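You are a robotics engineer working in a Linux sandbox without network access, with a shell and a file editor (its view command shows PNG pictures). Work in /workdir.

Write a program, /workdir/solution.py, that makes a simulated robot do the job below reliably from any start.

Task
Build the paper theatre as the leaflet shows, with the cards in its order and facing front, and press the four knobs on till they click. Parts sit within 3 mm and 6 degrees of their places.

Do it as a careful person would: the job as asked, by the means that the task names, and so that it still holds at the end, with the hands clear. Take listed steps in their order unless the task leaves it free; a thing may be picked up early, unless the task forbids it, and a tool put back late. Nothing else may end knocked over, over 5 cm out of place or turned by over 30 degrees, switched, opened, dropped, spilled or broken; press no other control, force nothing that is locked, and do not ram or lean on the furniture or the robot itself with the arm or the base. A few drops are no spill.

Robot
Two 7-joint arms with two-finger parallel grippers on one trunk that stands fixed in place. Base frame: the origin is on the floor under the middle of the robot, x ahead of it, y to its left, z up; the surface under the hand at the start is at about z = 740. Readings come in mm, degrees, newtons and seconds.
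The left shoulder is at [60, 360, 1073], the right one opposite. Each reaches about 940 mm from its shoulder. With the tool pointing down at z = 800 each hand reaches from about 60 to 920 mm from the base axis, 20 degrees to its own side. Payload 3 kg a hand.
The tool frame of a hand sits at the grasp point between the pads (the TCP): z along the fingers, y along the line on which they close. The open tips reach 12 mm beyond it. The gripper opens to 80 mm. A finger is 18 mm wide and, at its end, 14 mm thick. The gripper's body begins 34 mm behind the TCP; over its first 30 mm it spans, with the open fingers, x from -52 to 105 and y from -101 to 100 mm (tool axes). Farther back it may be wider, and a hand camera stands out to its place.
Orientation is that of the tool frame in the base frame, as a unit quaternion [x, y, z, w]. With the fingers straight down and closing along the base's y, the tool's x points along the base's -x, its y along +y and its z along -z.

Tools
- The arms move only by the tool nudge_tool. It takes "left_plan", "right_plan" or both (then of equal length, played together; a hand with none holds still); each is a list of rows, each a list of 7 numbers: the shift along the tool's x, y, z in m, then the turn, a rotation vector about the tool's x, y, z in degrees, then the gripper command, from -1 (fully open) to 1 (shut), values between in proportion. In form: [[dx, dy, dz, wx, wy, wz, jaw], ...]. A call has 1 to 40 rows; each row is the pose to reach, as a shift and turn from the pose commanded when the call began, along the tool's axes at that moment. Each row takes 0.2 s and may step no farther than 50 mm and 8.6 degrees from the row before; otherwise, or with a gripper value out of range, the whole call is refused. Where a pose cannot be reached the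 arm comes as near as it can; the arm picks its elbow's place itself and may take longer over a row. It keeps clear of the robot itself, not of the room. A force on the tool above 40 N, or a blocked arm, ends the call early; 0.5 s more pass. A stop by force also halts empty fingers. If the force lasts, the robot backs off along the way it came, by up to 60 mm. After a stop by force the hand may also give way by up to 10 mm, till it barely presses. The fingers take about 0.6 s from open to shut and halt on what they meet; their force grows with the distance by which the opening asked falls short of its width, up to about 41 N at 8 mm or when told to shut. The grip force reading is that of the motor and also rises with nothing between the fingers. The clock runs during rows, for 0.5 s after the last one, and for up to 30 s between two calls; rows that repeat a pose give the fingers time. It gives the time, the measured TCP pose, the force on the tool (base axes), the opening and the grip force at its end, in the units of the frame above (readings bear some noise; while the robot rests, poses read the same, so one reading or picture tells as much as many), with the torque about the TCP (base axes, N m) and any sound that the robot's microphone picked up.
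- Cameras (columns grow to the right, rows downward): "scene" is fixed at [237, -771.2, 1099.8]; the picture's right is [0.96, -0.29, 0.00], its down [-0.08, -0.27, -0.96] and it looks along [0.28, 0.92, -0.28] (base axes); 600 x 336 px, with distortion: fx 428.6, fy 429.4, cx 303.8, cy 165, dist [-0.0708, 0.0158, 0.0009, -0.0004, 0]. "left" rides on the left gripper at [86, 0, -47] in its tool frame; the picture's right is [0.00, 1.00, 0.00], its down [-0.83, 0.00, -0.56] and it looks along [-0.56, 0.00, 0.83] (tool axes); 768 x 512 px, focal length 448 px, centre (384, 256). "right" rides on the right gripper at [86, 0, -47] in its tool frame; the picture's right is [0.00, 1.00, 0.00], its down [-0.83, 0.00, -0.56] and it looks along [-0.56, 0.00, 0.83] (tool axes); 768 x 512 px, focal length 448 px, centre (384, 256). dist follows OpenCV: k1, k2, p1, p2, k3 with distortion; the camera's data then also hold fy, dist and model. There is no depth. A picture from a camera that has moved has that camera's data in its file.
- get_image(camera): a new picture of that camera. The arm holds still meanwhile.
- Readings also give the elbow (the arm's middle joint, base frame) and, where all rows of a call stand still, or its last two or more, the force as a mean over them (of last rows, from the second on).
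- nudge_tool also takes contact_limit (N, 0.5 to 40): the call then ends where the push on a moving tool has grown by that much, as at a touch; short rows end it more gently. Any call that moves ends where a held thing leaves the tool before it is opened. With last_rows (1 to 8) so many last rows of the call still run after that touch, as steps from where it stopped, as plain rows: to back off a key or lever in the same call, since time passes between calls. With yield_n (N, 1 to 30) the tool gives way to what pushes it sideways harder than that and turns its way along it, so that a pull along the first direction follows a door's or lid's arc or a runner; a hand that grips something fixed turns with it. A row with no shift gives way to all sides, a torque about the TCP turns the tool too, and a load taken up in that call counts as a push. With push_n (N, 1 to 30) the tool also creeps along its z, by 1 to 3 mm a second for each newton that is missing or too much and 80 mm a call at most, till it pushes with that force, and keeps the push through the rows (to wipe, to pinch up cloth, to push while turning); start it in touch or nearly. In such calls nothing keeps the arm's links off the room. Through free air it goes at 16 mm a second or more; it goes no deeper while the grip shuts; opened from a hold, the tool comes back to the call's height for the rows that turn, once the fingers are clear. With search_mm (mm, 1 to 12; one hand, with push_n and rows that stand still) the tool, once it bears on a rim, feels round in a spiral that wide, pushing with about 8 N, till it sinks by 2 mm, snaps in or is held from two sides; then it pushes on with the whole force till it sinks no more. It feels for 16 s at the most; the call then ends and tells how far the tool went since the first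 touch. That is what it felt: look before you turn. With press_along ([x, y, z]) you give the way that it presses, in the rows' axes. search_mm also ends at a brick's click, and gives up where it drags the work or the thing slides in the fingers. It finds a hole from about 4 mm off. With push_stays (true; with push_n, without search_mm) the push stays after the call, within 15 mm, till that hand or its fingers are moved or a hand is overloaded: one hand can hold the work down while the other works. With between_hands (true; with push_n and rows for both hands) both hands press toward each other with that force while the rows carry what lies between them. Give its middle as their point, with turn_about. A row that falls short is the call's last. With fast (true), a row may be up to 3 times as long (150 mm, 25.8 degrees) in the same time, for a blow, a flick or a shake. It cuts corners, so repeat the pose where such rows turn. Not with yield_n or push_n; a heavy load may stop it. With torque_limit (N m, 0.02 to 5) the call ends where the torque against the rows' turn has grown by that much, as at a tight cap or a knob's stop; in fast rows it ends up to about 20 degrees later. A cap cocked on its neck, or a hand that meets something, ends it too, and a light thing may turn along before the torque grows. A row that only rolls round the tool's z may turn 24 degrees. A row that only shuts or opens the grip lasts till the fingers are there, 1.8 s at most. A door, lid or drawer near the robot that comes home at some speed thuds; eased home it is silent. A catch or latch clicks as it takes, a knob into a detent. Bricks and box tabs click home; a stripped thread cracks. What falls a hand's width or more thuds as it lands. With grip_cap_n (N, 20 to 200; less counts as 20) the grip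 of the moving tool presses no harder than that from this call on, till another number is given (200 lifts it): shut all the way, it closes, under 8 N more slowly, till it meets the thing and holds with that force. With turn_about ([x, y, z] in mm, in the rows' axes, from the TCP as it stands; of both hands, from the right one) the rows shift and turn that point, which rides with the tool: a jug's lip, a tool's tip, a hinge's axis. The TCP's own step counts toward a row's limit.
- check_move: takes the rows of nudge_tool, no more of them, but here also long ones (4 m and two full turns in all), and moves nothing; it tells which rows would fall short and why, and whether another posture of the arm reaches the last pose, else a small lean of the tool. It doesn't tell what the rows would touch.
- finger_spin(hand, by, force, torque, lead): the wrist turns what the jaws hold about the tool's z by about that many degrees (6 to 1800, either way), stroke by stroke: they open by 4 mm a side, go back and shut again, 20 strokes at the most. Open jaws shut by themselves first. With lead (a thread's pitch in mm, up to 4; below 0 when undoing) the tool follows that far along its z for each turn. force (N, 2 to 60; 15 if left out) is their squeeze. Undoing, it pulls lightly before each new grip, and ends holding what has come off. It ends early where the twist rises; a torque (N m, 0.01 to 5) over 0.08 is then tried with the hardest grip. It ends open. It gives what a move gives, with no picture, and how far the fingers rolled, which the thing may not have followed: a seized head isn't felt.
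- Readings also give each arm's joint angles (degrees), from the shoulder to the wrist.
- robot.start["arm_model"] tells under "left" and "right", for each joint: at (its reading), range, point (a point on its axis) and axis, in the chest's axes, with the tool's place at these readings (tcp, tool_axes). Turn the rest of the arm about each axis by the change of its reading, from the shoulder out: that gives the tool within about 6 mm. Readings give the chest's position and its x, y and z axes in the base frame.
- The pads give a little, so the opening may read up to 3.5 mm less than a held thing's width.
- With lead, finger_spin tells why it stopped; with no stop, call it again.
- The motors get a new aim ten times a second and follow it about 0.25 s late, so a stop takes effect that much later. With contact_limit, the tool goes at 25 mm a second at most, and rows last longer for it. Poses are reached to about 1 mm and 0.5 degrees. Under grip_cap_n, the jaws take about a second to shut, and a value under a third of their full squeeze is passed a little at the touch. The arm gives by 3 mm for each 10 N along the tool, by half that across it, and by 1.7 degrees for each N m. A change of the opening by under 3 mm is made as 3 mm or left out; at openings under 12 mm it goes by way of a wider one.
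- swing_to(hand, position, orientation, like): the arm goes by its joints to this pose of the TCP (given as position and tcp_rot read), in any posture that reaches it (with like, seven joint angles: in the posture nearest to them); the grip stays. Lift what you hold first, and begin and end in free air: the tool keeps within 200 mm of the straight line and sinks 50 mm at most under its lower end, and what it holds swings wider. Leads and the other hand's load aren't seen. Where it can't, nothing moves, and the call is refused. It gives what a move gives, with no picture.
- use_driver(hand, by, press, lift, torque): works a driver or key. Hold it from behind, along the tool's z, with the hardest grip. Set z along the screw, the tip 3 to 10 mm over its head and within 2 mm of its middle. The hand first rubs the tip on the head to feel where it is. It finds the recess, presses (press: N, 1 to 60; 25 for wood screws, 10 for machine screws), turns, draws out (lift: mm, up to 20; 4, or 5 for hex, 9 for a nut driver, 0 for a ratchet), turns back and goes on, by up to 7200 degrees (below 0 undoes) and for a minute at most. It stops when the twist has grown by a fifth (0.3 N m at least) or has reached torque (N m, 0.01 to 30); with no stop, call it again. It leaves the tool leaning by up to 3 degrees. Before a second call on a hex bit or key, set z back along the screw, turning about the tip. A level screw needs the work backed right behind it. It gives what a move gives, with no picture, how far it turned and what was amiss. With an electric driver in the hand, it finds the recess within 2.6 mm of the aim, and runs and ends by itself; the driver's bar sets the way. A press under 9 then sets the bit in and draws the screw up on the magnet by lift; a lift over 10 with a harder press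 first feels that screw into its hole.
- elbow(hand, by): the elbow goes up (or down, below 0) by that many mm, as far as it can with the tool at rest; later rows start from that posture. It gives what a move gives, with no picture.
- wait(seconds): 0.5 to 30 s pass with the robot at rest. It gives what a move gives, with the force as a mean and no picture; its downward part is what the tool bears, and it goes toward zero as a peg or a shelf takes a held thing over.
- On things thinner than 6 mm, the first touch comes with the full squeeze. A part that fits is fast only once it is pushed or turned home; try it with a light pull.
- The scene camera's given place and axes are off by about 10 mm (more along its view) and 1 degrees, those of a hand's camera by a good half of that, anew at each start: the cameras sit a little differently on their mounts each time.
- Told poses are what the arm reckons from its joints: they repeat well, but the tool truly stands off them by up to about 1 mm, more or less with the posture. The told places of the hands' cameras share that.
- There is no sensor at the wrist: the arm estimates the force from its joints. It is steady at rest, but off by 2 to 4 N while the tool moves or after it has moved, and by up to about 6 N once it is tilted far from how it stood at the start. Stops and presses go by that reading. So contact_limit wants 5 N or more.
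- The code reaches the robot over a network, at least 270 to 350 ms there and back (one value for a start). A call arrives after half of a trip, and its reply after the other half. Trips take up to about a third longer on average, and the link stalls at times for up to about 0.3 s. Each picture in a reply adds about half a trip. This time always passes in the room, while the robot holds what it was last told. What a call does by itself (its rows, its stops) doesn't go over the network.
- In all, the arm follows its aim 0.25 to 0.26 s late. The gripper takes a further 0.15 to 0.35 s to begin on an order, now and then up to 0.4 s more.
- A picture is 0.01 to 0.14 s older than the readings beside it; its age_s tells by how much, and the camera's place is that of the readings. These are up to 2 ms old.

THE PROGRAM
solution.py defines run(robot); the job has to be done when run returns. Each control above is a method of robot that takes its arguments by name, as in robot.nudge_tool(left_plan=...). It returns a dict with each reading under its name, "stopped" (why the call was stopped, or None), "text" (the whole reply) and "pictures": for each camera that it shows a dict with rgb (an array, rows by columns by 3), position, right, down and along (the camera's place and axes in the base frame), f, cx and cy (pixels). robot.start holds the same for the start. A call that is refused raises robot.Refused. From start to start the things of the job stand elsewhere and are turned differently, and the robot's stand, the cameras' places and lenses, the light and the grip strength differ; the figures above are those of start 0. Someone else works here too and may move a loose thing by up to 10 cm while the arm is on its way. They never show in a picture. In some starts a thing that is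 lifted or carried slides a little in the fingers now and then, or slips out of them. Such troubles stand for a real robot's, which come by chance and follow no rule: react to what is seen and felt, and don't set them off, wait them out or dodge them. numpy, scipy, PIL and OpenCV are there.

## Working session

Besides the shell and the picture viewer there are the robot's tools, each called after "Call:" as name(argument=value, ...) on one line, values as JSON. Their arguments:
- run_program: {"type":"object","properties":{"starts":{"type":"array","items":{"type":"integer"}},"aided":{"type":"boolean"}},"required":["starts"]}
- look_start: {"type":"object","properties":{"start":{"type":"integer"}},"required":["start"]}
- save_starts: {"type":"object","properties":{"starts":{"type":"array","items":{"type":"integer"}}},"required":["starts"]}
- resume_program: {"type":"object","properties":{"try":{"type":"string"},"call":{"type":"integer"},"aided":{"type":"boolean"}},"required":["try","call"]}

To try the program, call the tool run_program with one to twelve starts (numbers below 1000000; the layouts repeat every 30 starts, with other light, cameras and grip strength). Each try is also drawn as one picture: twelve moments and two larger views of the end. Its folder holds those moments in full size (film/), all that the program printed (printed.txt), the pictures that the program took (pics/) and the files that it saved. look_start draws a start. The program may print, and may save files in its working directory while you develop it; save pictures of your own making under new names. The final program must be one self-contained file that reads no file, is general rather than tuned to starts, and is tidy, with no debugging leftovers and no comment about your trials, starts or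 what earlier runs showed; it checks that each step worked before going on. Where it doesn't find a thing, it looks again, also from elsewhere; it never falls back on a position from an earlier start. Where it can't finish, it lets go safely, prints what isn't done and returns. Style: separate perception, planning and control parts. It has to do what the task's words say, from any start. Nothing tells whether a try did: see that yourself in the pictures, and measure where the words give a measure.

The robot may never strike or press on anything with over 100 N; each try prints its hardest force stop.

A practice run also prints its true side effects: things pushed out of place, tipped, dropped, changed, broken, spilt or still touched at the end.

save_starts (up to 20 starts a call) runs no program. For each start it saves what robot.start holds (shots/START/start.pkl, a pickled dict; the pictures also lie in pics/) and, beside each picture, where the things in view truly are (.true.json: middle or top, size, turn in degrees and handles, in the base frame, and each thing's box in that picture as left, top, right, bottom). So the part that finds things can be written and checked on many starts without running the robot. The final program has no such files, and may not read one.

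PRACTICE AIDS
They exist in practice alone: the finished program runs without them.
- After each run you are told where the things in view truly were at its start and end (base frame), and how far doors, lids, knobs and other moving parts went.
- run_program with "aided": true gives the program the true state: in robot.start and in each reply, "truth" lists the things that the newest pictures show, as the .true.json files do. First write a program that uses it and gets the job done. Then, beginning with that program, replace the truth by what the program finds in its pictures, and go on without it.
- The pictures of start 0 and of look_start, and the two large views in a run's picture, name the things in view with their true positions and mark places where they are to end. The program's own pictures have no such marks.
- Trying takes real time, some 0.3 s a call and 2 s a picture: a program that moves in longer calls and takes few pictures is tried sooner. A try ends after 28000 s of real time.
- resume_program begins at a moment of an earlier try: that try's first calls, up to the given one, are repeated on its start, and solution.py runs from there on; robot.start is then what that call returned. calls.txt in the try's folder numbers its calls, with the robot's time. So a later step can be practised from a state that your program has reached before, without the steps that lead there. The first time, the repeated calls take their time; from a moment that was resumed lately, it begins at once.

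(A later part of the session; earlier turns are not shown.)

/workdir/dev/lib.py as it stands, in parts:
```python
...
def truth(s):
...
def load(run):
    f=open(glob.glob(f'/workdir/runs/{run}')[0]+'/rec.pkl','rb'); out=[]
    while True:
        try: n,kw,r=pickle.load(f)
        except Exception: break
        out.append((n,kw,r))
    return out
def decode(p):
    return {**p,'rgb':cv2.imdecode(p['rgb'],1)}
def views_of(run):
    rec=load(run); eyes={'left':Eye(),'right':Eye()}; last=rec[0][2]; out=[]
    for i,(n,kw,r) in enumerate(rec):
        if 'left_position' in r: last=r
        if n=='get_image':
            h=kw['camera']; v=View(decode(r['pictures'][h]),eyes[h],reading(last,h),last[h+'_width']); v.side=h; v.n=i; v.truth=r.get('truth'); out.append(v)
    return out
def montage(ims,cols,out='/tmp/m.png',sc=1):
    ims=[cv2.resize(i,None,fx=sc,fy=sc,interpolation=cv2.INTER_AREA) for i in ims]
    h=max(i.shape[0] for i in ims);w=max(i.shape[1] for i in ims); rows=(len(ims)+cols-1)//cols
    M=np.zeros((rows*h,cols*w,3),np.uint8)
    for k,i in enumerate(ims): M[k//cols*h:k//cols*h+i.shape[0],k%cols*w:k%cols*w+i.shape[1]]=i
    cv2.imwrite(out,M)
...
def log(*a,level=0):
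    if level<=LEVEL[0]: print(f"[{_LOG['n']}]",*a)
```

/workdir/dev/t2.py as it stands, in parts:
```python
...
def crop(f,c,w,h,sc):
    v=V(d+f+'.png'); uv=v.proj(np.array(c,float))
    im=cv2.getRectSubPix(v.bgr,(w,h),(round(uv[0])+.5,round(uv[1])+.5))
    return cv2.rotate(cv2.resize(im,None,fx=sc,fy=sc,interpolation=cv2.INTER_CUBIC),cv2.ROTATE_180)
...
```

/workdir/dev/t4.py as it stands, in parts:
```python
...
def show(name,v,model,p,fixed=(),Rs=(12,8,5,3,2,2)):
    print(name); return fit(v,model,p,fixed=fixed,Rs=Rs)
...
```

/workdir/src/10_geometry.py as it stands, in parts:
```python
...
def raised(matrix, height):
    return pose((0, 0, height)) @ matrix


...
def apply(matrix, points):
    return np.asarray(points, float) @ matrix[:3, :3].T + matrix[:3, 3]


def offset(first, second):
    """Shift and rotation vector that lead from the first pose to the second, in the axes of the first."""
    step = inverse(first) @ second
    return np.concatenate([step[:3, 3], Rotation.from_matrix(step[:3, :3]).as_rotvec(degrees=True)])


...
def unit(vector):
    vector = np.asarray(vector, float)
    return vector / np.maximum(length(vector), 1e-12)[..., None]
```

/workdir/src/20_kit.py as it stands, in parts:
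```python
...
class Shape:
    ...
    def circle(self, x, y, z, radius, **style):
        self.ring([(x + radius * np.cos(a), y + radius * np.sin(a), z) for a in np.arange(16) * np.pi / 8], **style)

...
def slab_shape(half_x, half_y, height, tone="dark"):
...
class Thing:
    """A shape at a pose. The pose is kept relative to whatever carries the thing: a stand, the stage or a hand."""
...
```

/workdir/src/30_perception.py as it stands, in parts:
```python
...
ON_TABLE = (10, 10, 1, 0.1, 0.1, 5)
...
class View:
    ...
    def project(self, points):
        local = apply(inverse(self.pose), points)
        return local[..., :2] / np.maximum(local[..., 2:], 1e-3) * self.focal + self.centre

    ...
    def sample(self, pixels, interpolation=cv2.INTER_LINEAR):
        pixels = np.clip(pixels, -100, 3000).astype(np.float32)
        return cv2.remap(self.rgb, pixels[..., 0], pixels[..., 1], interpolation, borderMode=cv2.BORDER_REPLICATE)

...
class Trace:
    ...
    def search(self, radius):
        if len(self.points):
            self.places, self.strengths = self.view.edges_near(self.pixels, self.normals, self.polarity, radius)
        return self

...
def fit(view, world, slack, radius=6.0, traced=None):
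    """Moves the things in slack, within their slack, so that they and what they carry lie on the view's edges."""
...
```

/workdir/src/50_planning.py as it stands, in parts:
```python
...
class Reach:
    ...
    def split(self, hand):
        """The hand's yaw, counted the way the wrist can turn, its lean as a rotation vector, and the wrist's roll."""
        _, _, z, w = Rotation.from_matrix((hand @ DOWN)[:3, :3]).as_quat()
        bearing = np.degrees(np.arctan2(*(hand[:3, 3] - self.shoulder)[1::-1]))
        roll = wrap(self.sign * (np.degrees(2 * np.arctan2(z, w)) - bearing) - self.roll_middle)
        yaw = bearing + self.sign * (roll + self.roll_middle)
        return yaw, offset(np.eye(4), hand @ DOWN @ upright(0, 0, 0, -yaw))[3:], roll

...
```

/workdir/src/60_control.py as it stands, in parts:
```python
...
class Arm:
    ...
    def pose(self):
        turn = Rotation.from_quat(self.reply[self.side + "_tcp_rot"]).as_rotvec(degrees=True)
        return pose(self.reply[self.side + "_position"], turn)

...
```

```bash
cd /workdir && grep -v follow runs/010_start9/log.txt | cut -c1-260 | sed 's/  */ /g' | head -110
```

```text
[15] calibrated left [-1.41 -3.27 2.81 0.22 0.23 -0.36] [0.36 0.32 0.45 0.56 0.32 0.11 0.28]
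[30] calibrated right [ 4.02 -0.82 -1.89 0.23 0.6 -0.07] [0.2 0.29 0.49 0.48 0.45 0.2 0.2 ]
[32] colours [[33, 51, 80], [60, 58, 55], [93, 27, 24], [28, 69, 67], [55, 40, 74], [53, 80, 29], [85, 51, 14]] [0.03 0. 0.02 0.05 0.03 0.03 0.02]
[34] colours [[77, 60, 20], [78, 60, 19], [93, 32, 20], [36, 45, 82], [61, 58, 54], [60, 58, 55], [42, 78, 45], [40, 80, 44], [43, 80, 43]] [0.03 0.05 0.09]
[34] PICK tree right 1.51 [ 0. 0. -26. -25.05 0. -178.25]
[38] focus 0.83 [-0.15 0.66 0.17 -0.37 0.21 0.67]
[40] gripped 4.0 28.3 [-1.3 2.3 0.9] [ 0.8 -0. 0.31 0.07 0.11 0.2 ]
[41] in hand 0.91 [ 1. 0.72 -0.16 0.02 -1. 0.17] 4.0
[44] in hand 0.87 [-0.02 -0.04 -0.13 -0. -0.64 0.1 ] 4.0
[44] at [ -0.41 -1.01 147.82 0.24 0.61 -0.03]
[46] in hand 0.95 [-0.04 0.04 -0.04 0. -0.67 -0.19] 4.0
[46] at [-0.59 -0.48 30.28 0.15 0.88 0.21]
[48] in hand 0.81 [-0.09 -0.02 -0.16 0.11 -1.11 0.1 ] 4.0
[48] at [-0.23 0. 14.07 0.02 1.21 0.07]
[49] down [ 0.13 0.07 9.87 -0.11 0.45 -0.28] [ 1.7 -0.2 1.9] stopped in row 3 (right hand): the force on the tool changed by as much as was asked; the commanded pose now lies on the row's line, as far along as the tool got {'stopped in row 3 (right han
[50] searched [ 1.44 -1.72 1.76 0.15 0.52 -0.14] [-2.3 1.4 2.2] stopped in row 2 (right hand): it sank and bears again, or is held from two sides; the commanded pose is now the measured one {'left_mean force': [-0.42, -0.46, -1.4], 'right_mean force':
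[51] in hand 0.91 [ 0.63 0.04 -0.52 -0.01 0.9 0.01] 4.0
[51] ends [ 2.71 -0.2 2.25 0.04 -0.37 -0.29]
[54] VERIFY tree 0.94 [ 0.15 0.17 0.11 0.32 -0.19 -0.28]
[54] PICK house right 0.68 [ 0. 0. -26. -0. -0. -180.]
[58] focus 0.93 [ 2.05 -0.2 0.75 -0.44 0.26 0.21]
[60] gripped 4.0 28.3 [0.9 1. 3.2] [ 0.82 0.08 -0.39 -0.11 0.15 -0.2 ]
[61] in hand 0.85 [ 2.21 0.76 -1.35 -0.27 -0.76 -0.03] 4.0
[64] in hand 0.76 [ 1.82 -0. -0.32 -0.06 -0.61 0.51] 4.0
[64] at [ 0.56 -0.15 148.64 -0.23 0.33 -0.33]
[66] in hand 0.79 [ 0.43 0.02 -0.78 0.03 1.97 0.03] 4.0
[66] at [ 1.17 -0.12 30.86 0.06 -1.76 -0.04]
[68] in hand 0.82 [ 0.08 0.01 0.18 -0.04 0.87 -0.06] 4.0
[68] at [ 0.65 -0.32 13.89 0.1 -0.79 0.02]
[69] down [ 0.28 0.34 10.13 0.25 -0.55 0.11] [-0.7 -0.8 3.5] stopped in row 3 (right hand): the force on the tool changed by as much as was asked; the commanded pose now lies on the row's line, as far along as the tool got {'stopped in row 3 (right han
[70] searched [-3.54 0.18 9.52 -0.17 -0.3 -1.02] [-0.6 -0.4 6. ] None {'left_mean force': [-1.47, -0.98, -0.46], 'right_mean force': [-0.58, -0.48, 9.63], 'the right tool went since the first touch': [0.0, 3.5, -0.5]}
[71] in hand 0.82 [ 0.11 -0.02 -0.58 -0.07 0.83 0.19] 4.0
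[71] ends [-2.94 -0.42 10.19 -0.21 -1.22 -0.36]
[74] VERIFY house 0.38 [-0.38 -0.17 0.07 -0.45 -0.09 -0.63]
[74] PICK boat right 1.43 [ 0. 0. -26. 25.05 -0. -178.25]
[78] focus 0.67 [ 1.59 0.42 0.32 0.68 -0.05 -2.25]
[80] gripped 3.6 28.3 [1.3 0.7 2.9] [ 1.07 -0.23 -0.01 -0.17 0.09 -0.08]
[81] in hand 0.58 [-2.43 0.63 -0.33 0.37 -0.44 -0.06] 3.6
[84] in hand 0.82 [ 0.45 -0.01 -0.55 -0.41 -0.92 -0.37] 4.0
[84] at [ -1.04 -0.68 148.61 -0.37 0.94 0.01]
[86] in hand 0.79 [ 0.36 0.04 -0.29 0.1 -0.03 -0.13] 4.0
[86] at [ 0.03 -0.45 30.75 -0.19 -0.15 0.18]
[88] in hand 0.84 [ 0.59 0.07 -0.46 0.07 0.03 0. ] 4.0
[88] at [ 1.2 -0.01 14.3 0.03 0.25 0.18]
[89] down [0.24 0.72 0.75 0.04 0.16 0.19] [ 0.5 -0.8 5. ] None {}
[90] in hand 0.79 [ 0.84 0.03 -0.22 0.04 -0.32 0.03] 4.0
[90] ends [0.3 0.13 1.33 0.06 0.58 0.18]
[93] VERIFY boat 0.83 [-0.22 -0.01 0.09 -0.34 -0.16 -0.07]
[93] PICK wall right 0.04 [ 0. -2.5 -102. 0. 0. 0. ]
[97] focus 0.61 [-0.12 0.1 -1.53 -0.37 0.58 0.01]
[99] gripped 12.9 27.8 [-1.1 2.1 2.7] [-0.62 -0.06 0.02 -0.25 0.29 0.13]
[100] in hand 0.76 [-0.24 0.57 0.17 0.09 -0.48 0.01] 12.9
[103] in hand 0.71 [-0.22 -0.02 0.09 -0.06 -0.09 -0. ] 12.9
[103] at [ -1.26 -4.04 147.52 -0.11 -0.24 0.24]
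[105] in hand 0.65 [ 0.21 0.06 -0.18 -0.06 -0.06 -0.06] 12.9
[105] at [-1.34 -3.84 31.19 0.13 0.17 -0.22]
[107] in hand 0.64 [-0.08 -0.02 0.12 0.02 0.08 0.04] 12.9
[107] at [ 0.86 0.23 13.02 -0.07 -0.18 0.19]
[108] down [ 1.57 0.14 5.93 -0.08 -0.18 -0.08] [-0.7 -1.1 3.4] stopped in row 3 (right hand): the force on the tool changed by as much as was asked; the commanded pose now lies on the row's line, as far along as the tool got {'stopped in row 3 (right ha
[109] searched [ 0.17 3.76 -3.47 0.03 -0.07 -0.88] [-4.3 -0.9 9.7] None {'left_mean force': [-1.11, -0.66, -0.95], 'right_mean force': [-0.65, 0.32, 8.5], 'the right tool went since the first touch': [-1.4, 3.2, -0.9]}
[110] in hand 0.72 [ 0.02 -0.04 -0.92 0.15 -0.04 0.02] 12.9
[110] ends [ 0.56 -0.06 -2.5 -0.2 0. -0.03]
[113] VERIFY wall 0.76 [ 0.38 0.12 -0.76 2.58 0.21 0.06]
[113] PICK wall right 0.04 [ 0. -2.5 -102. -0. -0. -180. ]
[117] focus 0.84 [ 0.11 5.86 -1.21 2.64 -0.43 -0.1 ]
[119] gripped 12.9 28.6 [-0.2 0.1 2.4] [-1.79 0.45 0.26 0.15 -0.25 -0.14]
[120] in hand 0.83 [-1.17 0.69 -0.09 -0.15 -0.15 -0.04] 12.9
[123] in hand 0.79 [ 0.03 0.03 -0.03 0.06 0.01 -0.09] 12.9
[123] at [ 0.12 -3.83 149.53 0.26 -0.01 0.2 ]
[125] in hand 0.78 [ 0.04 0.02 -0.02 -0.02 0.01 -0.04] 12.9
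[125] at [ 1.3 -3.52 28.63 0.31 0.01 -0.37]
[127] in hand 0.8 [-0.05 -0.02 0.05 -0.01 0.03 0.04] 12.9
[127] at [-0.5 -0.05 14.57 -0.18 0.13 0.07]
[128] down [-0.93 -0.04 -0.32 -0.08 -0.36 0.05] [-1.1 -0.3 0.3] None {}
[129] in hand 0.81 [-0.06 -0.02 -0.06 0.03 -0.14 0.03] 12.9
[129] ends [-0.17 0.11 -0.36 0.01 -0.08 -0.03]
[132] VERIFY wall 0.82 [ 0.76 0.5 -0.36 2.76 -0.12 -0.17]
[132] PICK sky left 0.01 [ 0. 0. -100. 0. 0. 0.]
[137] focus 0.62 [-0.84 0.92 -0.03 1.78 0.05 -0.19]
[139] gripped 1.7 28.3 [-1.9 0.2 3.4] [-0.08 1.9 0. 0.13 0.01 0.2 ]
[140] in hand 0.7 [ 2.56 -0.29 -2.5 0.27 2.64 -0.13] 1.7
[143] in hand 0.71 [ 0.06 -0.11 -0.38 -0.11 -0.27 0.09] 1.7
[143] at [ 0.82 -1.88 143.73 0.12 0.01 -0.04]
[145] in hand 0.73 [-0.24 0.02 -0.74 0.01 -0.26 -0. ] 1.7
[145] at [ 0.4 0.61 126.99 0.08 -0.27 -0.13]
[147] in hand 0.78 [-0.03 -0.05 -0.98 -0.07 -0.69 0.05] 1.7
[147] at [ 2.02 -0.09 110.92 0.28 -0.89 0.12]
[148] down [ 1.83 1.43 104.85 0.09 -1. 0.08] [-0.7 -0.4 -1.6] stopped in row 4 (left hand): the force on the tool changed by as much as was asked; the commanded pose now lies on the row's line, as far along as the tool got {'stopped in row 4 (lef
[149] searched [ 1.15 0.87 94.36 0.19 -5.95 0.15] [-0.6 -1. -0.4] stopped in row 2 (left hand): it sank and bears again, or is held from two sides; the commanded pose is now the measured one {'left_mean force': [-0.49, 1.51, 6.55], 'right_mean force': 
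[150] down [ 0.11 1.43 92.75 0.1 -5.87 0.15] [-0.8 -0.1 -1. ] stopped in row 3 (left hand): the force on the tool changed by as much as was asked; the commanded pose now lies on the row's line, as far along as the tool got {'stopped in row 3 (left hand
[151] in hand 0.64 [-0.62 0.04 0.63 -0.12 -0.59 -0.01] 1.7
[151] ends [-1.48 -1.7 90.83 0.18 -6.62 1.55]
[154] VERIFY sky 0.47 [-0.11 -0.74 -0.05 -0.6 0. -0.29]
[154] PICK cloud left 0.73 [ 0. 0. -100. 0. 0. 0.]
[158] focus 0.55 [-0.27 -0.33 -0.08 -2.22 -0.11 -0.05]
[160] gripped 1.7 27.9 [ 0.3 -1. 0.7] [-0. 1.43 -0.25 -0.17 0.07 -0. ]
[161] in hand 0.66 [ 2.19 0.34 -1.5 0.98 2.88 -0.44] 1.7
[164] in hand 0.58 [ 0.34 -0.3 -1.65 0.17 0.45 0.18] 1.7
[164] at [ -0.47 -1.86 145.9 -0.07 0.66 -0.24]
[166] in hand 0.62 [ 0.11 -0.21 -1.49 -0.14 -0.45 0.14] 1.7
[166] at [ 0.22 -0.77 127.53 0.02 -0.2 -0.33]
[168] in hand 0.58 [ 0.27 -0.09 -0.9 0. -0.67 0.09] 1.7
[168] at [ 1.35 0.24 111.39 0.09 -0.84 0.15]
[169] down [ 1.99 1.81 103.53 0.14 -0.9 0.14] [-1.7 0.2 -0.4] stopped in row 4 (left hand): the force on the tool changed by as much as was asked; the commanded pose now lies on the row's line, as far along as the tool got {'stopped in row 4 (lef
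[170] searched [ 3.34 0.16 96.81 0.43 -4.22 0.68] [-0.8 0.4 -1.4] stopped in row 2 (left hand): it sank and bears again, or is held from two sides; the commanded pose is now the measured one {'left_mean force': [-0.61, 2.38, 6.87], 'right_mean force': 
[171] down [ 2.32 0.8 95.62 0.59 -4.22 0.84] [-1. -0.7 -0.8] stopped in row 3 (left hand): the force on the tool changed by as much as was asked; the commanded pose now lies on the row's line, as far along as the tool got {'stopped in row 3 (left hand
[172] in hand 0.66 [-0.59 -0.16 0.38 -0.54 -1.15 0.09] 1.7
[172] ends [ 2.69 -0.56 96.08 1.07 -5.55 1.37]
[175] VERIFY cloud 0.39 [ 1.29 0.04 0.27 1.13 0.03 -0.06]
[175] PICK mountain left 0.82 [ 0. 0. -100. 0. 0. 0.]
```

View /workdir/runs/010_start9/film.png

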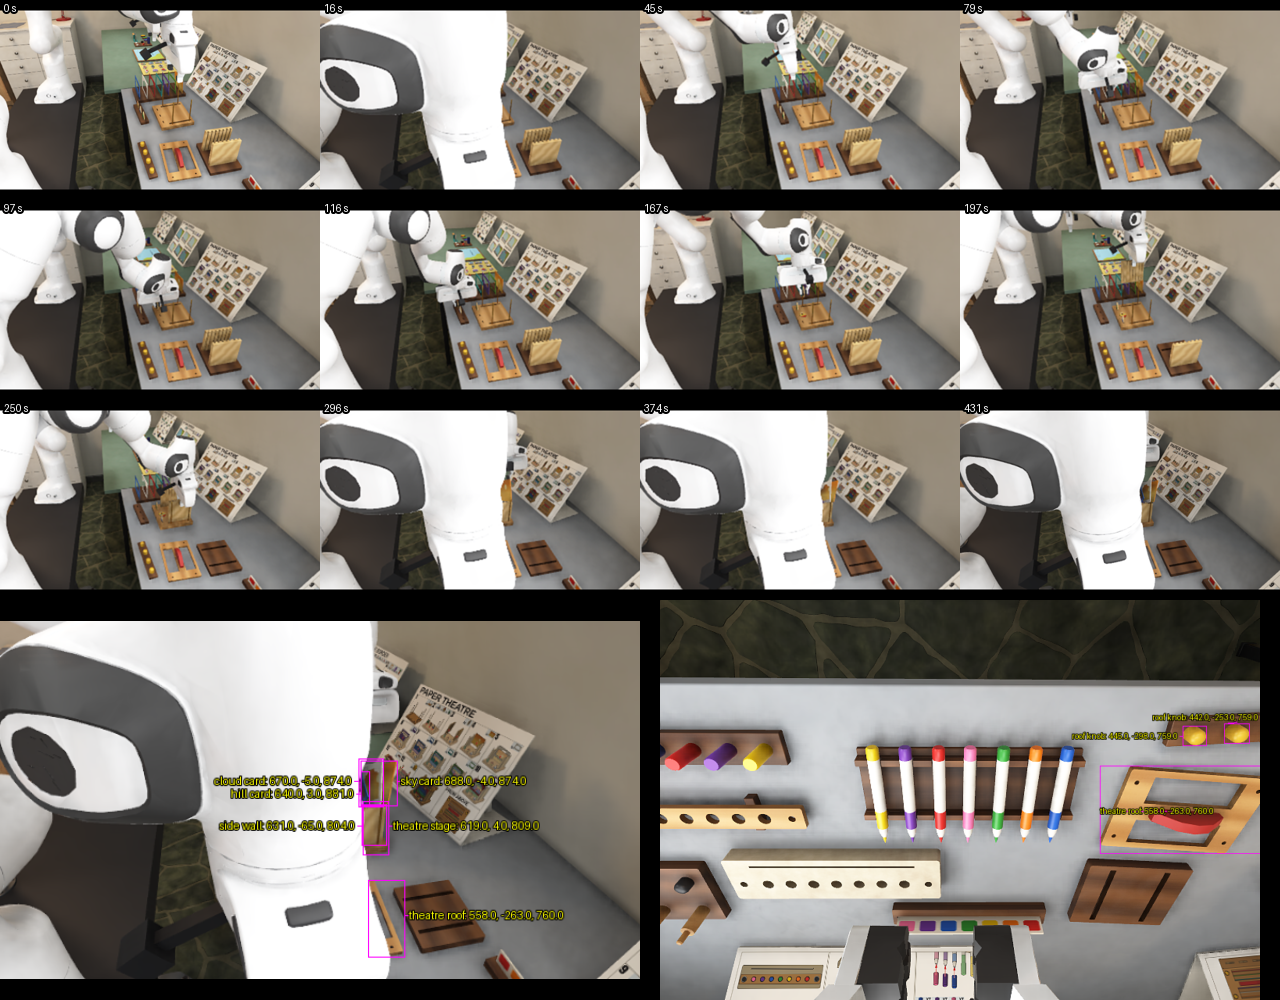

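```bash
cd /workdir/dev && cat > show.py <<'EOF'
from lib import *
# show.py run cols scale n n n
rec=load(sys.argv[1]); ims=[]
for n in map(int,sys.argv[4:]):
    while rec[n][0]!='get_image': n-=1
    im=cv2.rotate(decode(rec[n][2]['pictures'][rec[n][1]['camera']])['rgb'][:,:,::-1],cv2.ROTATE_180).copy(); cv2.putText(im,str(n),(5,25),0,0.8,(0,0,255),2); ims.append(im)
montage(ims,int(sys.argv[2]),sc=float(sys.argv[3]))
EOF
python3 show.py 010_start9 2 1 68 107 132 147; python3 -c "
from lib import *
rec=load('010_start9')
for n in (0,113,132,175,229): print(n,[(t['centre'],t['tilt'],t['foot_top_z']) for t in rec[n][2]['truth'] if t['name']=='side wall'])
print(rec[49][2]['text'][:400])
"
```

```text
0 [([712.0, -257.0, 801.0], 3, [745.0, 857.0]), ([707.0, -326.0, 801.0], 3, [745.0, 857.0])]
113 [([632.0, 76.0, 804.0], 3, [748.0, 860.0]), ([707.0, -331.0, 801.0], 3, [745.0, 857.0])]
132 [([632.0, 76.0, 804.0], 3, [748.0, 860.0]), ([630.0, -56.0, 804.0], 3, [748.0, 860.0])]
175 [([638.0, 74.0, 804.0], 0, [748.0, 860.0]), ([631.0, -63.0, 804.0], 0, [748.0, 860.0])]
229 [([639.0, 71.0, 804.0], 0, [748.0, 860.0]), ([631.0, -65.0, 804.0], 0, [748.0, 860.0])]
time_s: 98.7
left_position: [379.9, 559.8, 1060.6]
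left_tcp_rot: [0.0, 1.0, -0.002, -0.001]
left_contact_force: [-0.7, -0.6, -1.0]
left_ft_torque: [0.03, 0.01, -0.04]
left_width: 79.9
left_grip_force: 0.0
left_joint angles: [-35.7, -29.6, 3.4, 149.5, 2.1, 60.2, -33.8]
left_elbow: [-5.9, 306.9, 1389.0]
right_position: [554.3, 56.9, 785.0]
right_tcp_rot: [0.71, -0.695, -0.082, -0.076]
right_contact_
```

View /tmp/m.png

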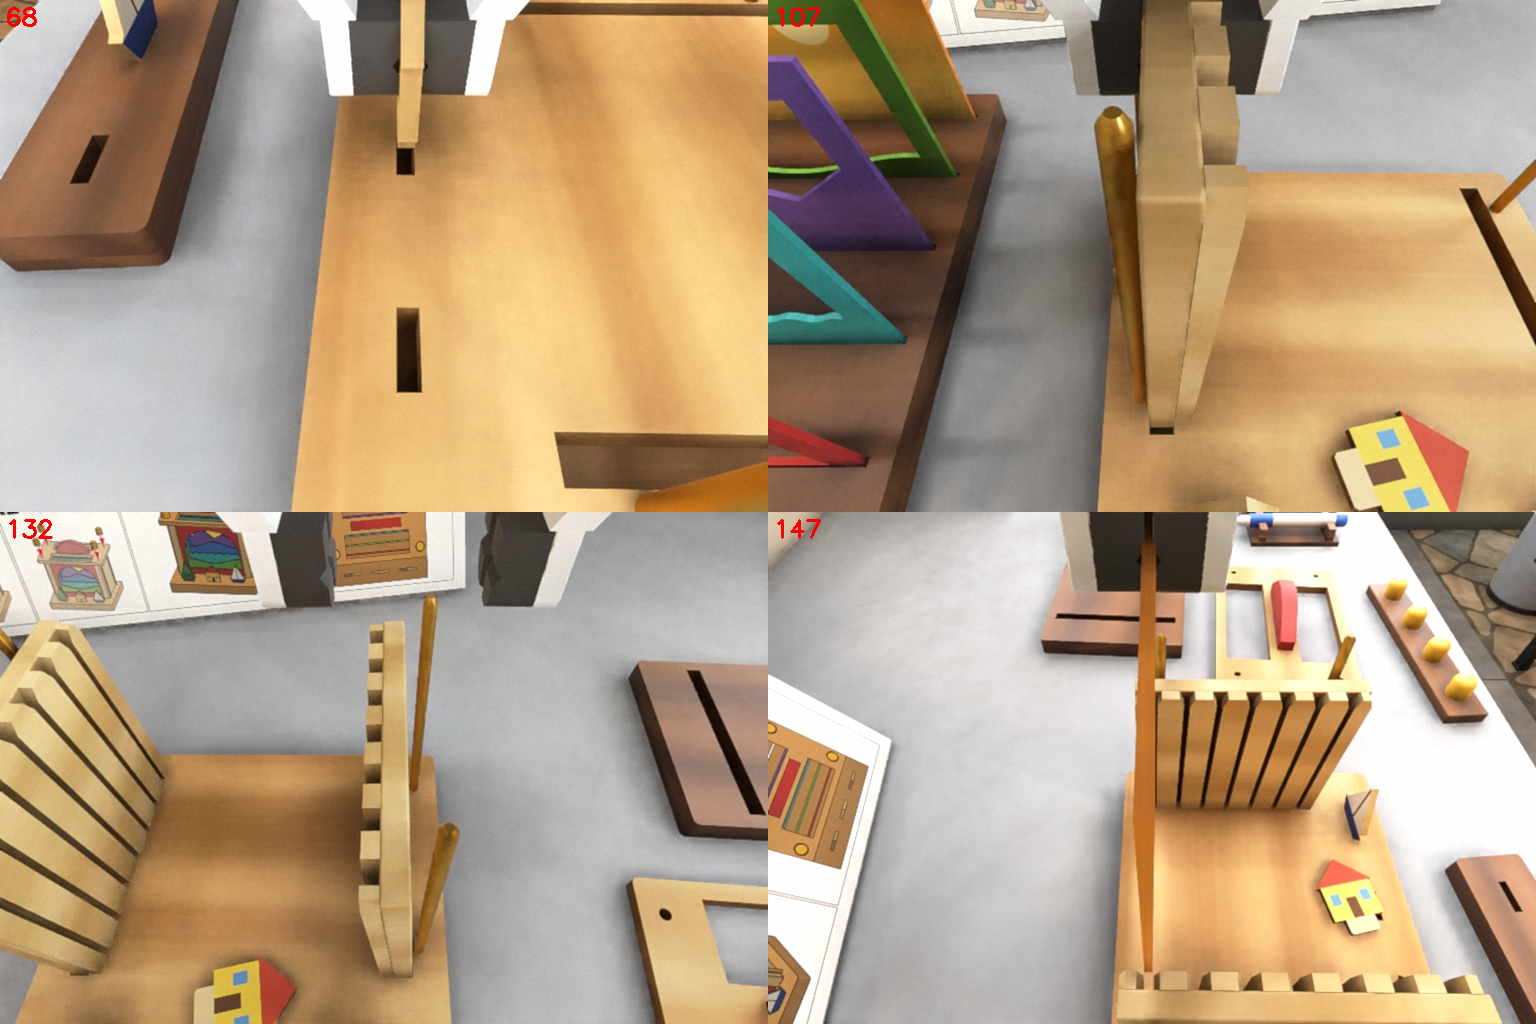

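```bash
cd /workdir/dev && python3 show.py 010_start9 2 1 151 154 175 229; ls ../runs/010_start9/film; grep -v follow ../runs/010_start9/log.txt | cut -c1-130 | sed 's/  */ /g' | sed -n 111,124p; grep -v follow ../runs/010_start12/log.txt | grep -E "down|search|ends|VERIFY" | cut -c1-130 | sed 's/  */ /g'; tail -3 ../runs/010_start12/log.txt
```

```text
00_0s.png
01_16s.png
02_45s.png
03_79s.png
04_97s.png
05_116s.png
06_167s.png
07_197s.png
08_250s.png
09_296s.png
10_374s.png
11_431s.png
[179] focus 0.59 [-0.23 -0.48 0.19 0.35 0.05 -0.07]
[181] gripped 1.7 27.7 [-2.4 -0.4 1.1] [-0.53 2.18 -0.16 -0.05 0.04 0.28]
[182] in hand 0.68 [ 2.62 -0.19 -2.99 0.38 2.6 -0.18] 1.7
[185] in hand 0.73 [ 0.06 -0.04 -1.46 -0.27 -1.21 0.07] 1.7
[185] at [ 2.39 -0.93 145.33 0.45 -1.2 0.12]
[187] in hand 0.75 [ 0.19 -0.04 -1.12 -0.03 -0.63 0.02] 1.7
[187] at [ 1.21 0.12 126.42 -0.19 -0.81 -0.14]
[189] in hand 0.82 [ 0.23 -0.02 -0.78 -0.01 -0.34 0.01] 1.7
[189] at [ -0.09 -0.12 111.03 0.06 -0.35 -0.14]
[190] down [ -1.76 2.49 103.49 0.1 -0.14 -0.22] [-1.3 1.1 0.4] stopped in row 4 (left hand): the force on the tool ch
[191] searched [ 0.83 3.65 51.95 0.81 -3.04 -0.63] [-1.1 0.5 2.4] stopped in row 2 (left hand): it sank and bears again, o
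[192] down [ 1.08 4.12 51.65 0.97 -3.2 -0.63] [-1.8 0.5 1.1] stopped in row 3 (left hand): the force on the tool changed 
[193] in hand 0.52 [-0.72 0.19 -0.85 0.41 0.35 -0.19] 1.7
[193] ends [ 1.22 2.19 52.65 0.57 -2.85 -0.44]
[51] down [-0.01 0.38 9.26 -0.07 -0.16 -0.25] [-1.5 0. 1.1] stopped in row 3 (right hand): the force on the tool changed 
[52] searched [ 2.28 -2.19 1.03 -0.08 0.27 -0.04] [-0.8 0.1 1.4] stopped in row 2 (right hand): it sank and bears again, o
[53] ends [ 2.52 0.17 1.74 0.02 0.76 -0.26]
[56] VERIFY tree 0.94 [ 0.02 0.13 0.1 -0. -0.03 0.39]
[71] down [ 0.31 -0.04 10.72 -0.34 0.19 -0.2 ] [-1.6 -0.2 -0.5] stopped in row 3 (right hand): the force on the tool changed 
[72] searched [ 3.21 -2.41 2.2 -0.22 0.65 0.05] [-2.7 0.4 -0.3] stopped in row 2 (right hand): it sank and bears again, o
[73] ends [ 1.95 0.09 2.83 -0.28 2.06 -0.28]
[76] VERIFY house 0.89 [-0.07 0.07 0.09 -0.26 -0.08 -0.17]
[91] down [ 0.19 0.76 10.74 0.03 0.75 -0.14] [-2.1 -0.8 0.6] stopped in row 3 (right hand): the force on the tool changed 
[92] searched [ 2.55 0.82 2.44 0.16 0.53 -0.07] [-1.7 -2.3 0.7] stopped in row 2 (right hand): it sank and bears again, o
[93] ends [ 1.77 -0.12 3.08 0.19 0.46 -0.19]
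[96] VERIFY boat 0.81 [-0.14 -0.07 0.08 0.06 0.06 0.1 ]
[96]    VERIFY boat 0.81 [-0.14 -0.07  0.08  0.06  0.06  0.1 ]
[96] PICK wall right 0.13 [   0.    -2.5 -102.     0.     0.     0. ]
[98]    follow wall stand [  0.52 519.5    0.53  39.75] [-0.29 -1.27 -1.3  -0.34  0.02 -0.21]
```

View /tmp/m.png

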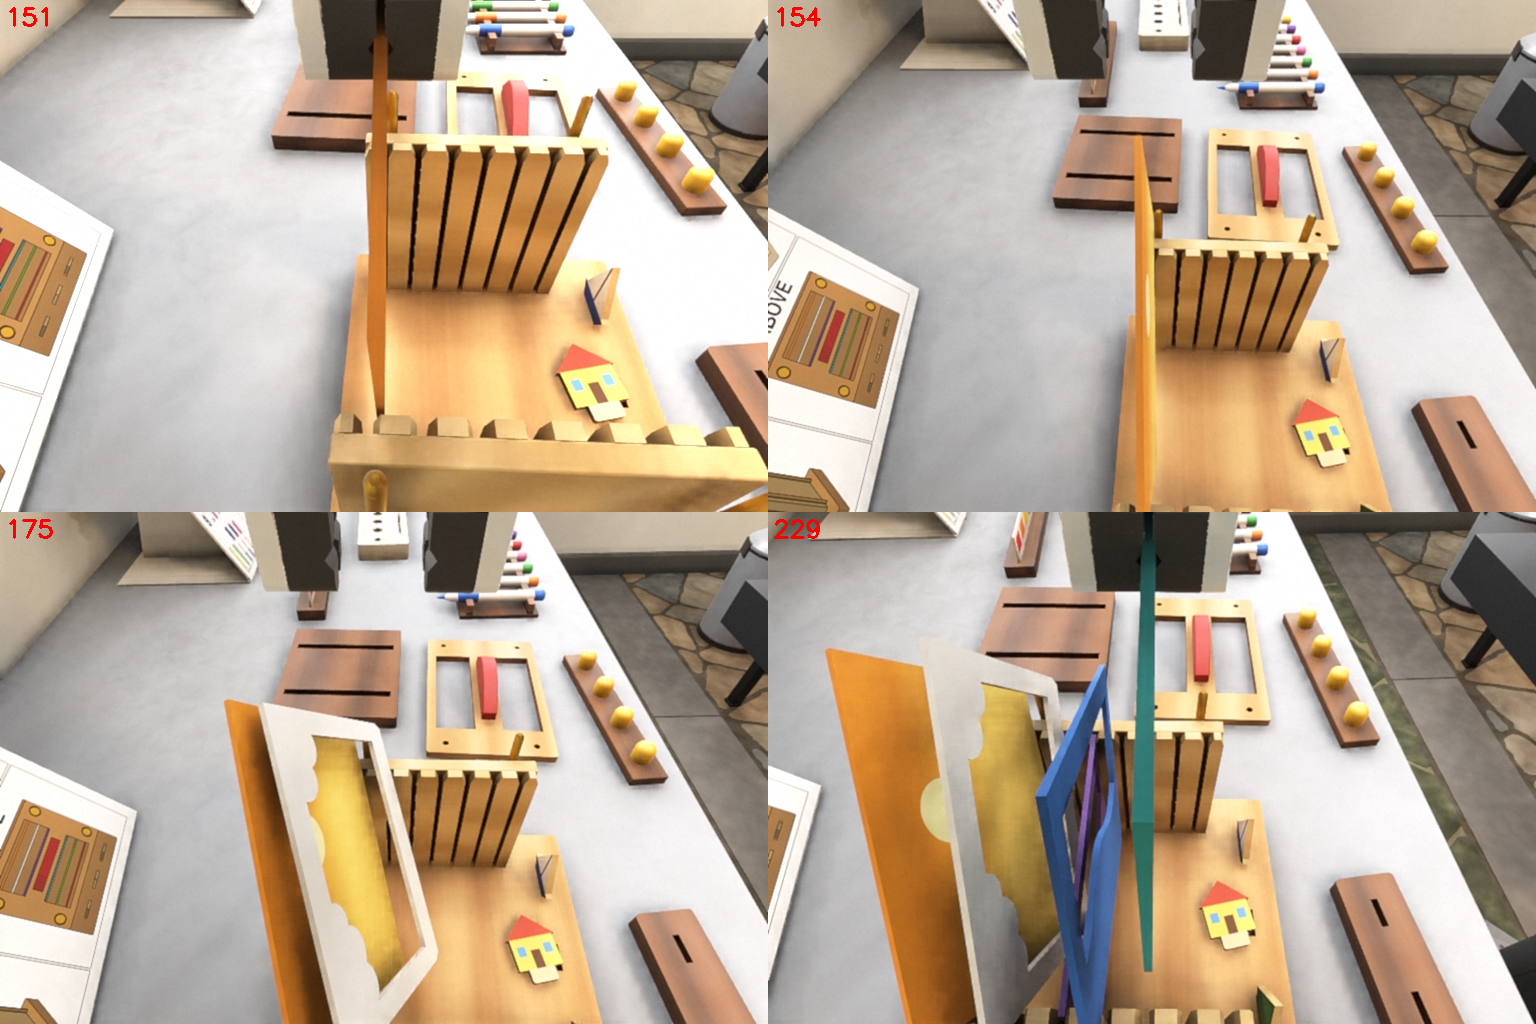

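```bash
cd /workdir/dev && cat > crop.py <<'EOF'
from lib import *
# crop.py run cols n,x0,y0,x1,y1,scale ...   (coordinates in the 180-degree-rotated picture)
rec=load(sys.argv[1]); ims=[]
for a in sys.argv[3:]:
    n,x0,y0,x1,y1,sc=map(int,a.split(','))
    while rec[n][0]!='get_image': n-=1
    im=cv2.rotate(decode(rec[n][2]['pictures'][rec[n][1]['camera']])['rgb'][:,:,::-1],cv2.ROTATE_180)[y0:y1,x0:x1]
    im=cv2.resize(im,None,fx=sc,fy=sc,interpolation=cv2.INTER_CUBIC); cv2.putText(im,str(n),(5,25),0,0.8,(0,0,255),2); ims.append(im)
montage(ims,int(sys.argv[2]))
EOF
python3 crop.py 010_start9 2 175,215,175,455,512,3 107,555,400,715,512,5 107,345,370,465,450,6 132,345,415,465,495,6
```

```text
(no output)
```

View /tmp/m.png

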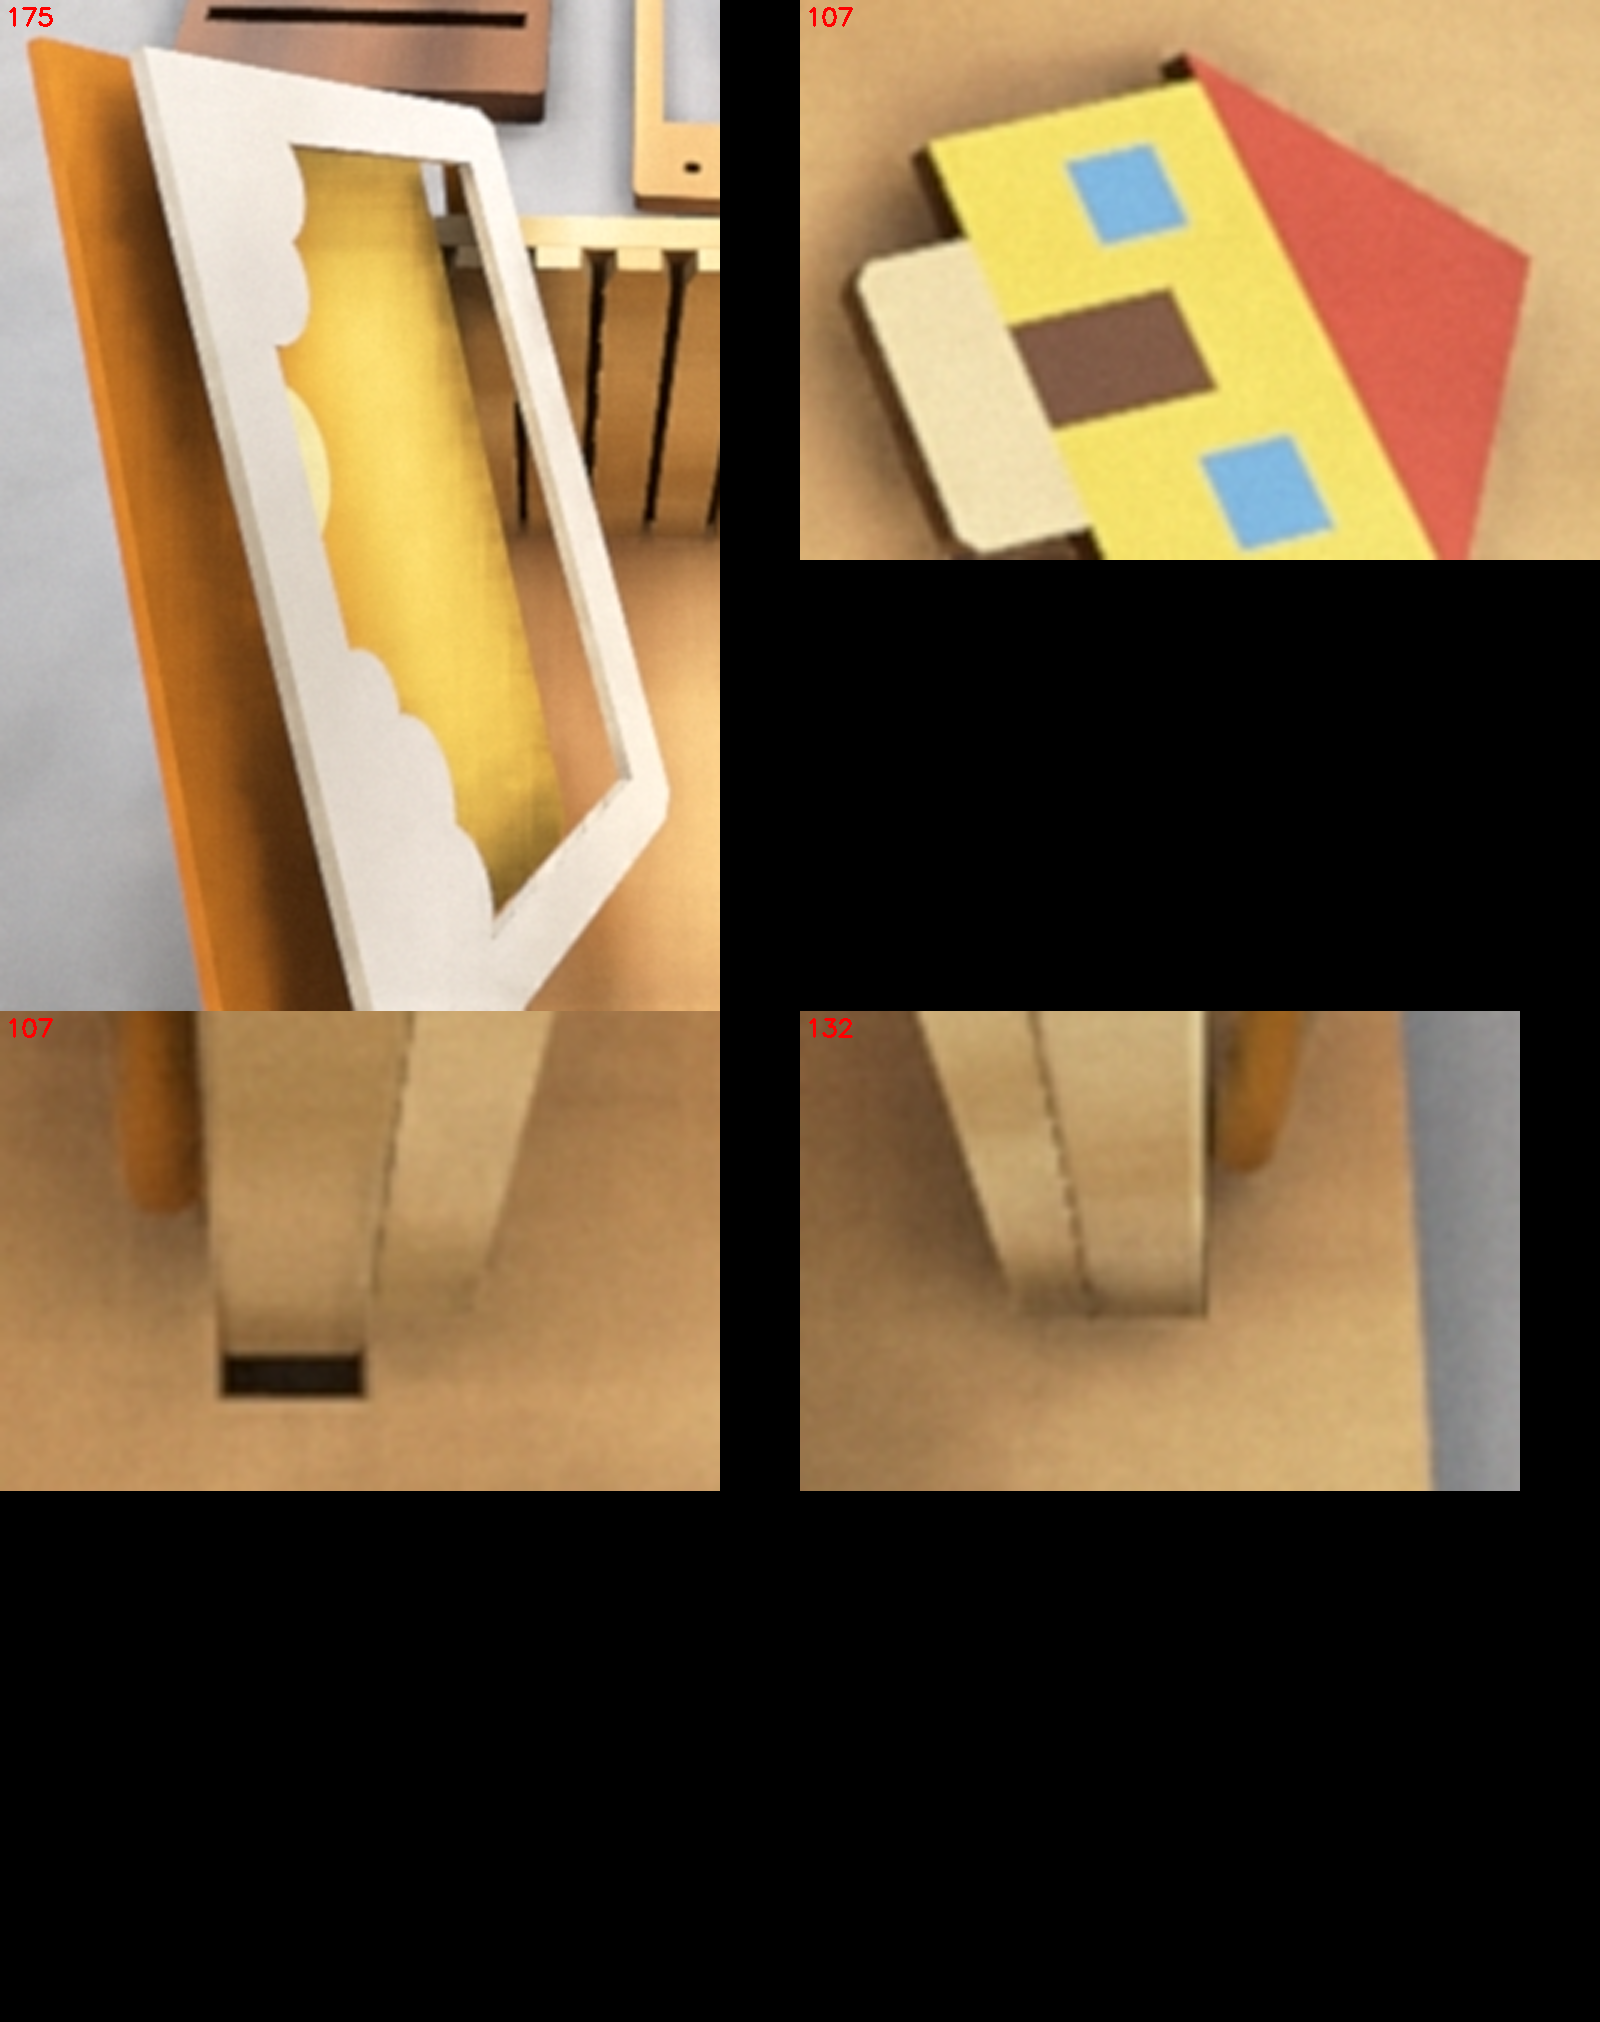

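```bash
cd /workdir/dev && cat >> lib.py <<'EOF'
def cal_views(run):
    V=views_of(run); import re
    for l in open(glob.glob(f'/workdir/runs/{run}')[0]+'/log.txt'):
        m=re.search(r'calibrated (\w+) \[(.*?)\]',l)
        if m:
            c=np.array(m[2].split(),float)
            for v in V:
                if v.side==m[1]: v.eye.correction=pose(c[:3],c[3:])
    return {v.n:v for v in V}
def rect(v,P,xs,ys,sc,grid=10):
    X=np.arange(xs[0],xs[1],1/sc); Y=np.arange(ys[1],ys[0],-1/sc)
    g=np.stack(np.broadcast_arrays(X[None],Y[:,None],0.0),-1)
    im=v.sample(v.project(apply(P,g)),cv2.INTER_CUBIC).clip(0,255).astype(np.uint8)[:,:,::-1].copy()
    for x in range(int(np.ceil(xs[0]/grid))*grid,int(xs[1]),grid):
        for y in range(int(np.ceil(ys[0]/grid))*grid,int(ys[1]),grid): cv2.circle(im,(round((x-xs[0])*sc),round((ys[1]-y)*sc)),1,(255,0,0),-1)
    return im
def on_plane(v,px,z):
    p=np.array([767,511])-np.array(px,float); r=np.column_stack([(p-v.centre)/v.focal,np.ones(len(p))])@v.pose[:3,:3].T
    return v.pose[:3,3]+r*((z-v.pose[2,3])/r[:,2:])
EOF
cat > t17.py <<'EOF'
from lib import *
V=cal_views('010_start9')
# house corners from the crop
c=np.array([(968,238),(868,262),(856,288),(958,533),(985,553),(1088,527),(929,143),(1199,80),(1187,53),(1531,260)],float)
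px=(c-(800,0)+.5)/5-.5+(555,400); P=on_plane(V[107],px,762.2)[:,:2]
o=(P[2]+P[3])/2; ez=unit(P[9]-o); ex=ez[::-1]*(1,-1); print(np.column_stack([(P-o)@ex,(P-o)@ez]).T)
# card
c=np.array([(144,47),(479,109),(495,127),(669,792),(667,821),(470,161),(632,779),(372,1010),(524,1010)],float); p=np.array([767,511])-((c+.5)/3-.5+(215,175)); v=V[175]
def res(x):
    M=pose(x[:3],x[3:6]); a,b=x[6:8]
    q=apply(M,[(65.5,100,0),(65.5,b,0),(65.5-a,0,0),(a-65.5,0,0),(-65.5,b,0),(x[8],x[9],0),(-x[8],x[9],0),(x[10],100,0),(-65.5,x[11],0)])
    return (q[:,:2]/q[:,2:]*v.focal+v.centre-p).ravel()
r=min((least_squares(res,[0,0,150,*np.random.randn(3)*90,4,4,53,10,-50,30]) for _ in range(30)),key=lambda r:r.cost); print(r.x,r.cost)
t=[t for t in V[154].truth if t['name']=='theatre roof']
b=Thing('s',slab_shape(75,62.5,14),truth(9)['wall stand']); fit(V[154],[b],{b:ON_TABLE},10); print(offset(truth(9)['wall stand'],b.pose))
a=rect(V[154],raised(b.pose,14),(-80,80),(-70,70),5); fit(V[132],[b],{b:ON_TABLE},10)
montage([a,rect(V[132],raised(b.pose,14),(-80,80),(-70,70),5)],2)
EOF
python3 t17.py
```

```text
[[ -8.19  -8.12  -6.86   6.86   8.13   8.09 -14.01 -14.18 -15.92  -0.  ]
 [  7.95   1.19  -0.17   0.17   1.28   7.84   8.01  26.98  27.06  41.88]]
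[-13.53 -38.27 246.95 -90.85 -75.08  42.46   3.05   5.14  54.84  14.81 -48.65  67.74] 0.3424870996035343
[ 3.38 -1.63  0.88 -0.01 -0.03  0.38]
```

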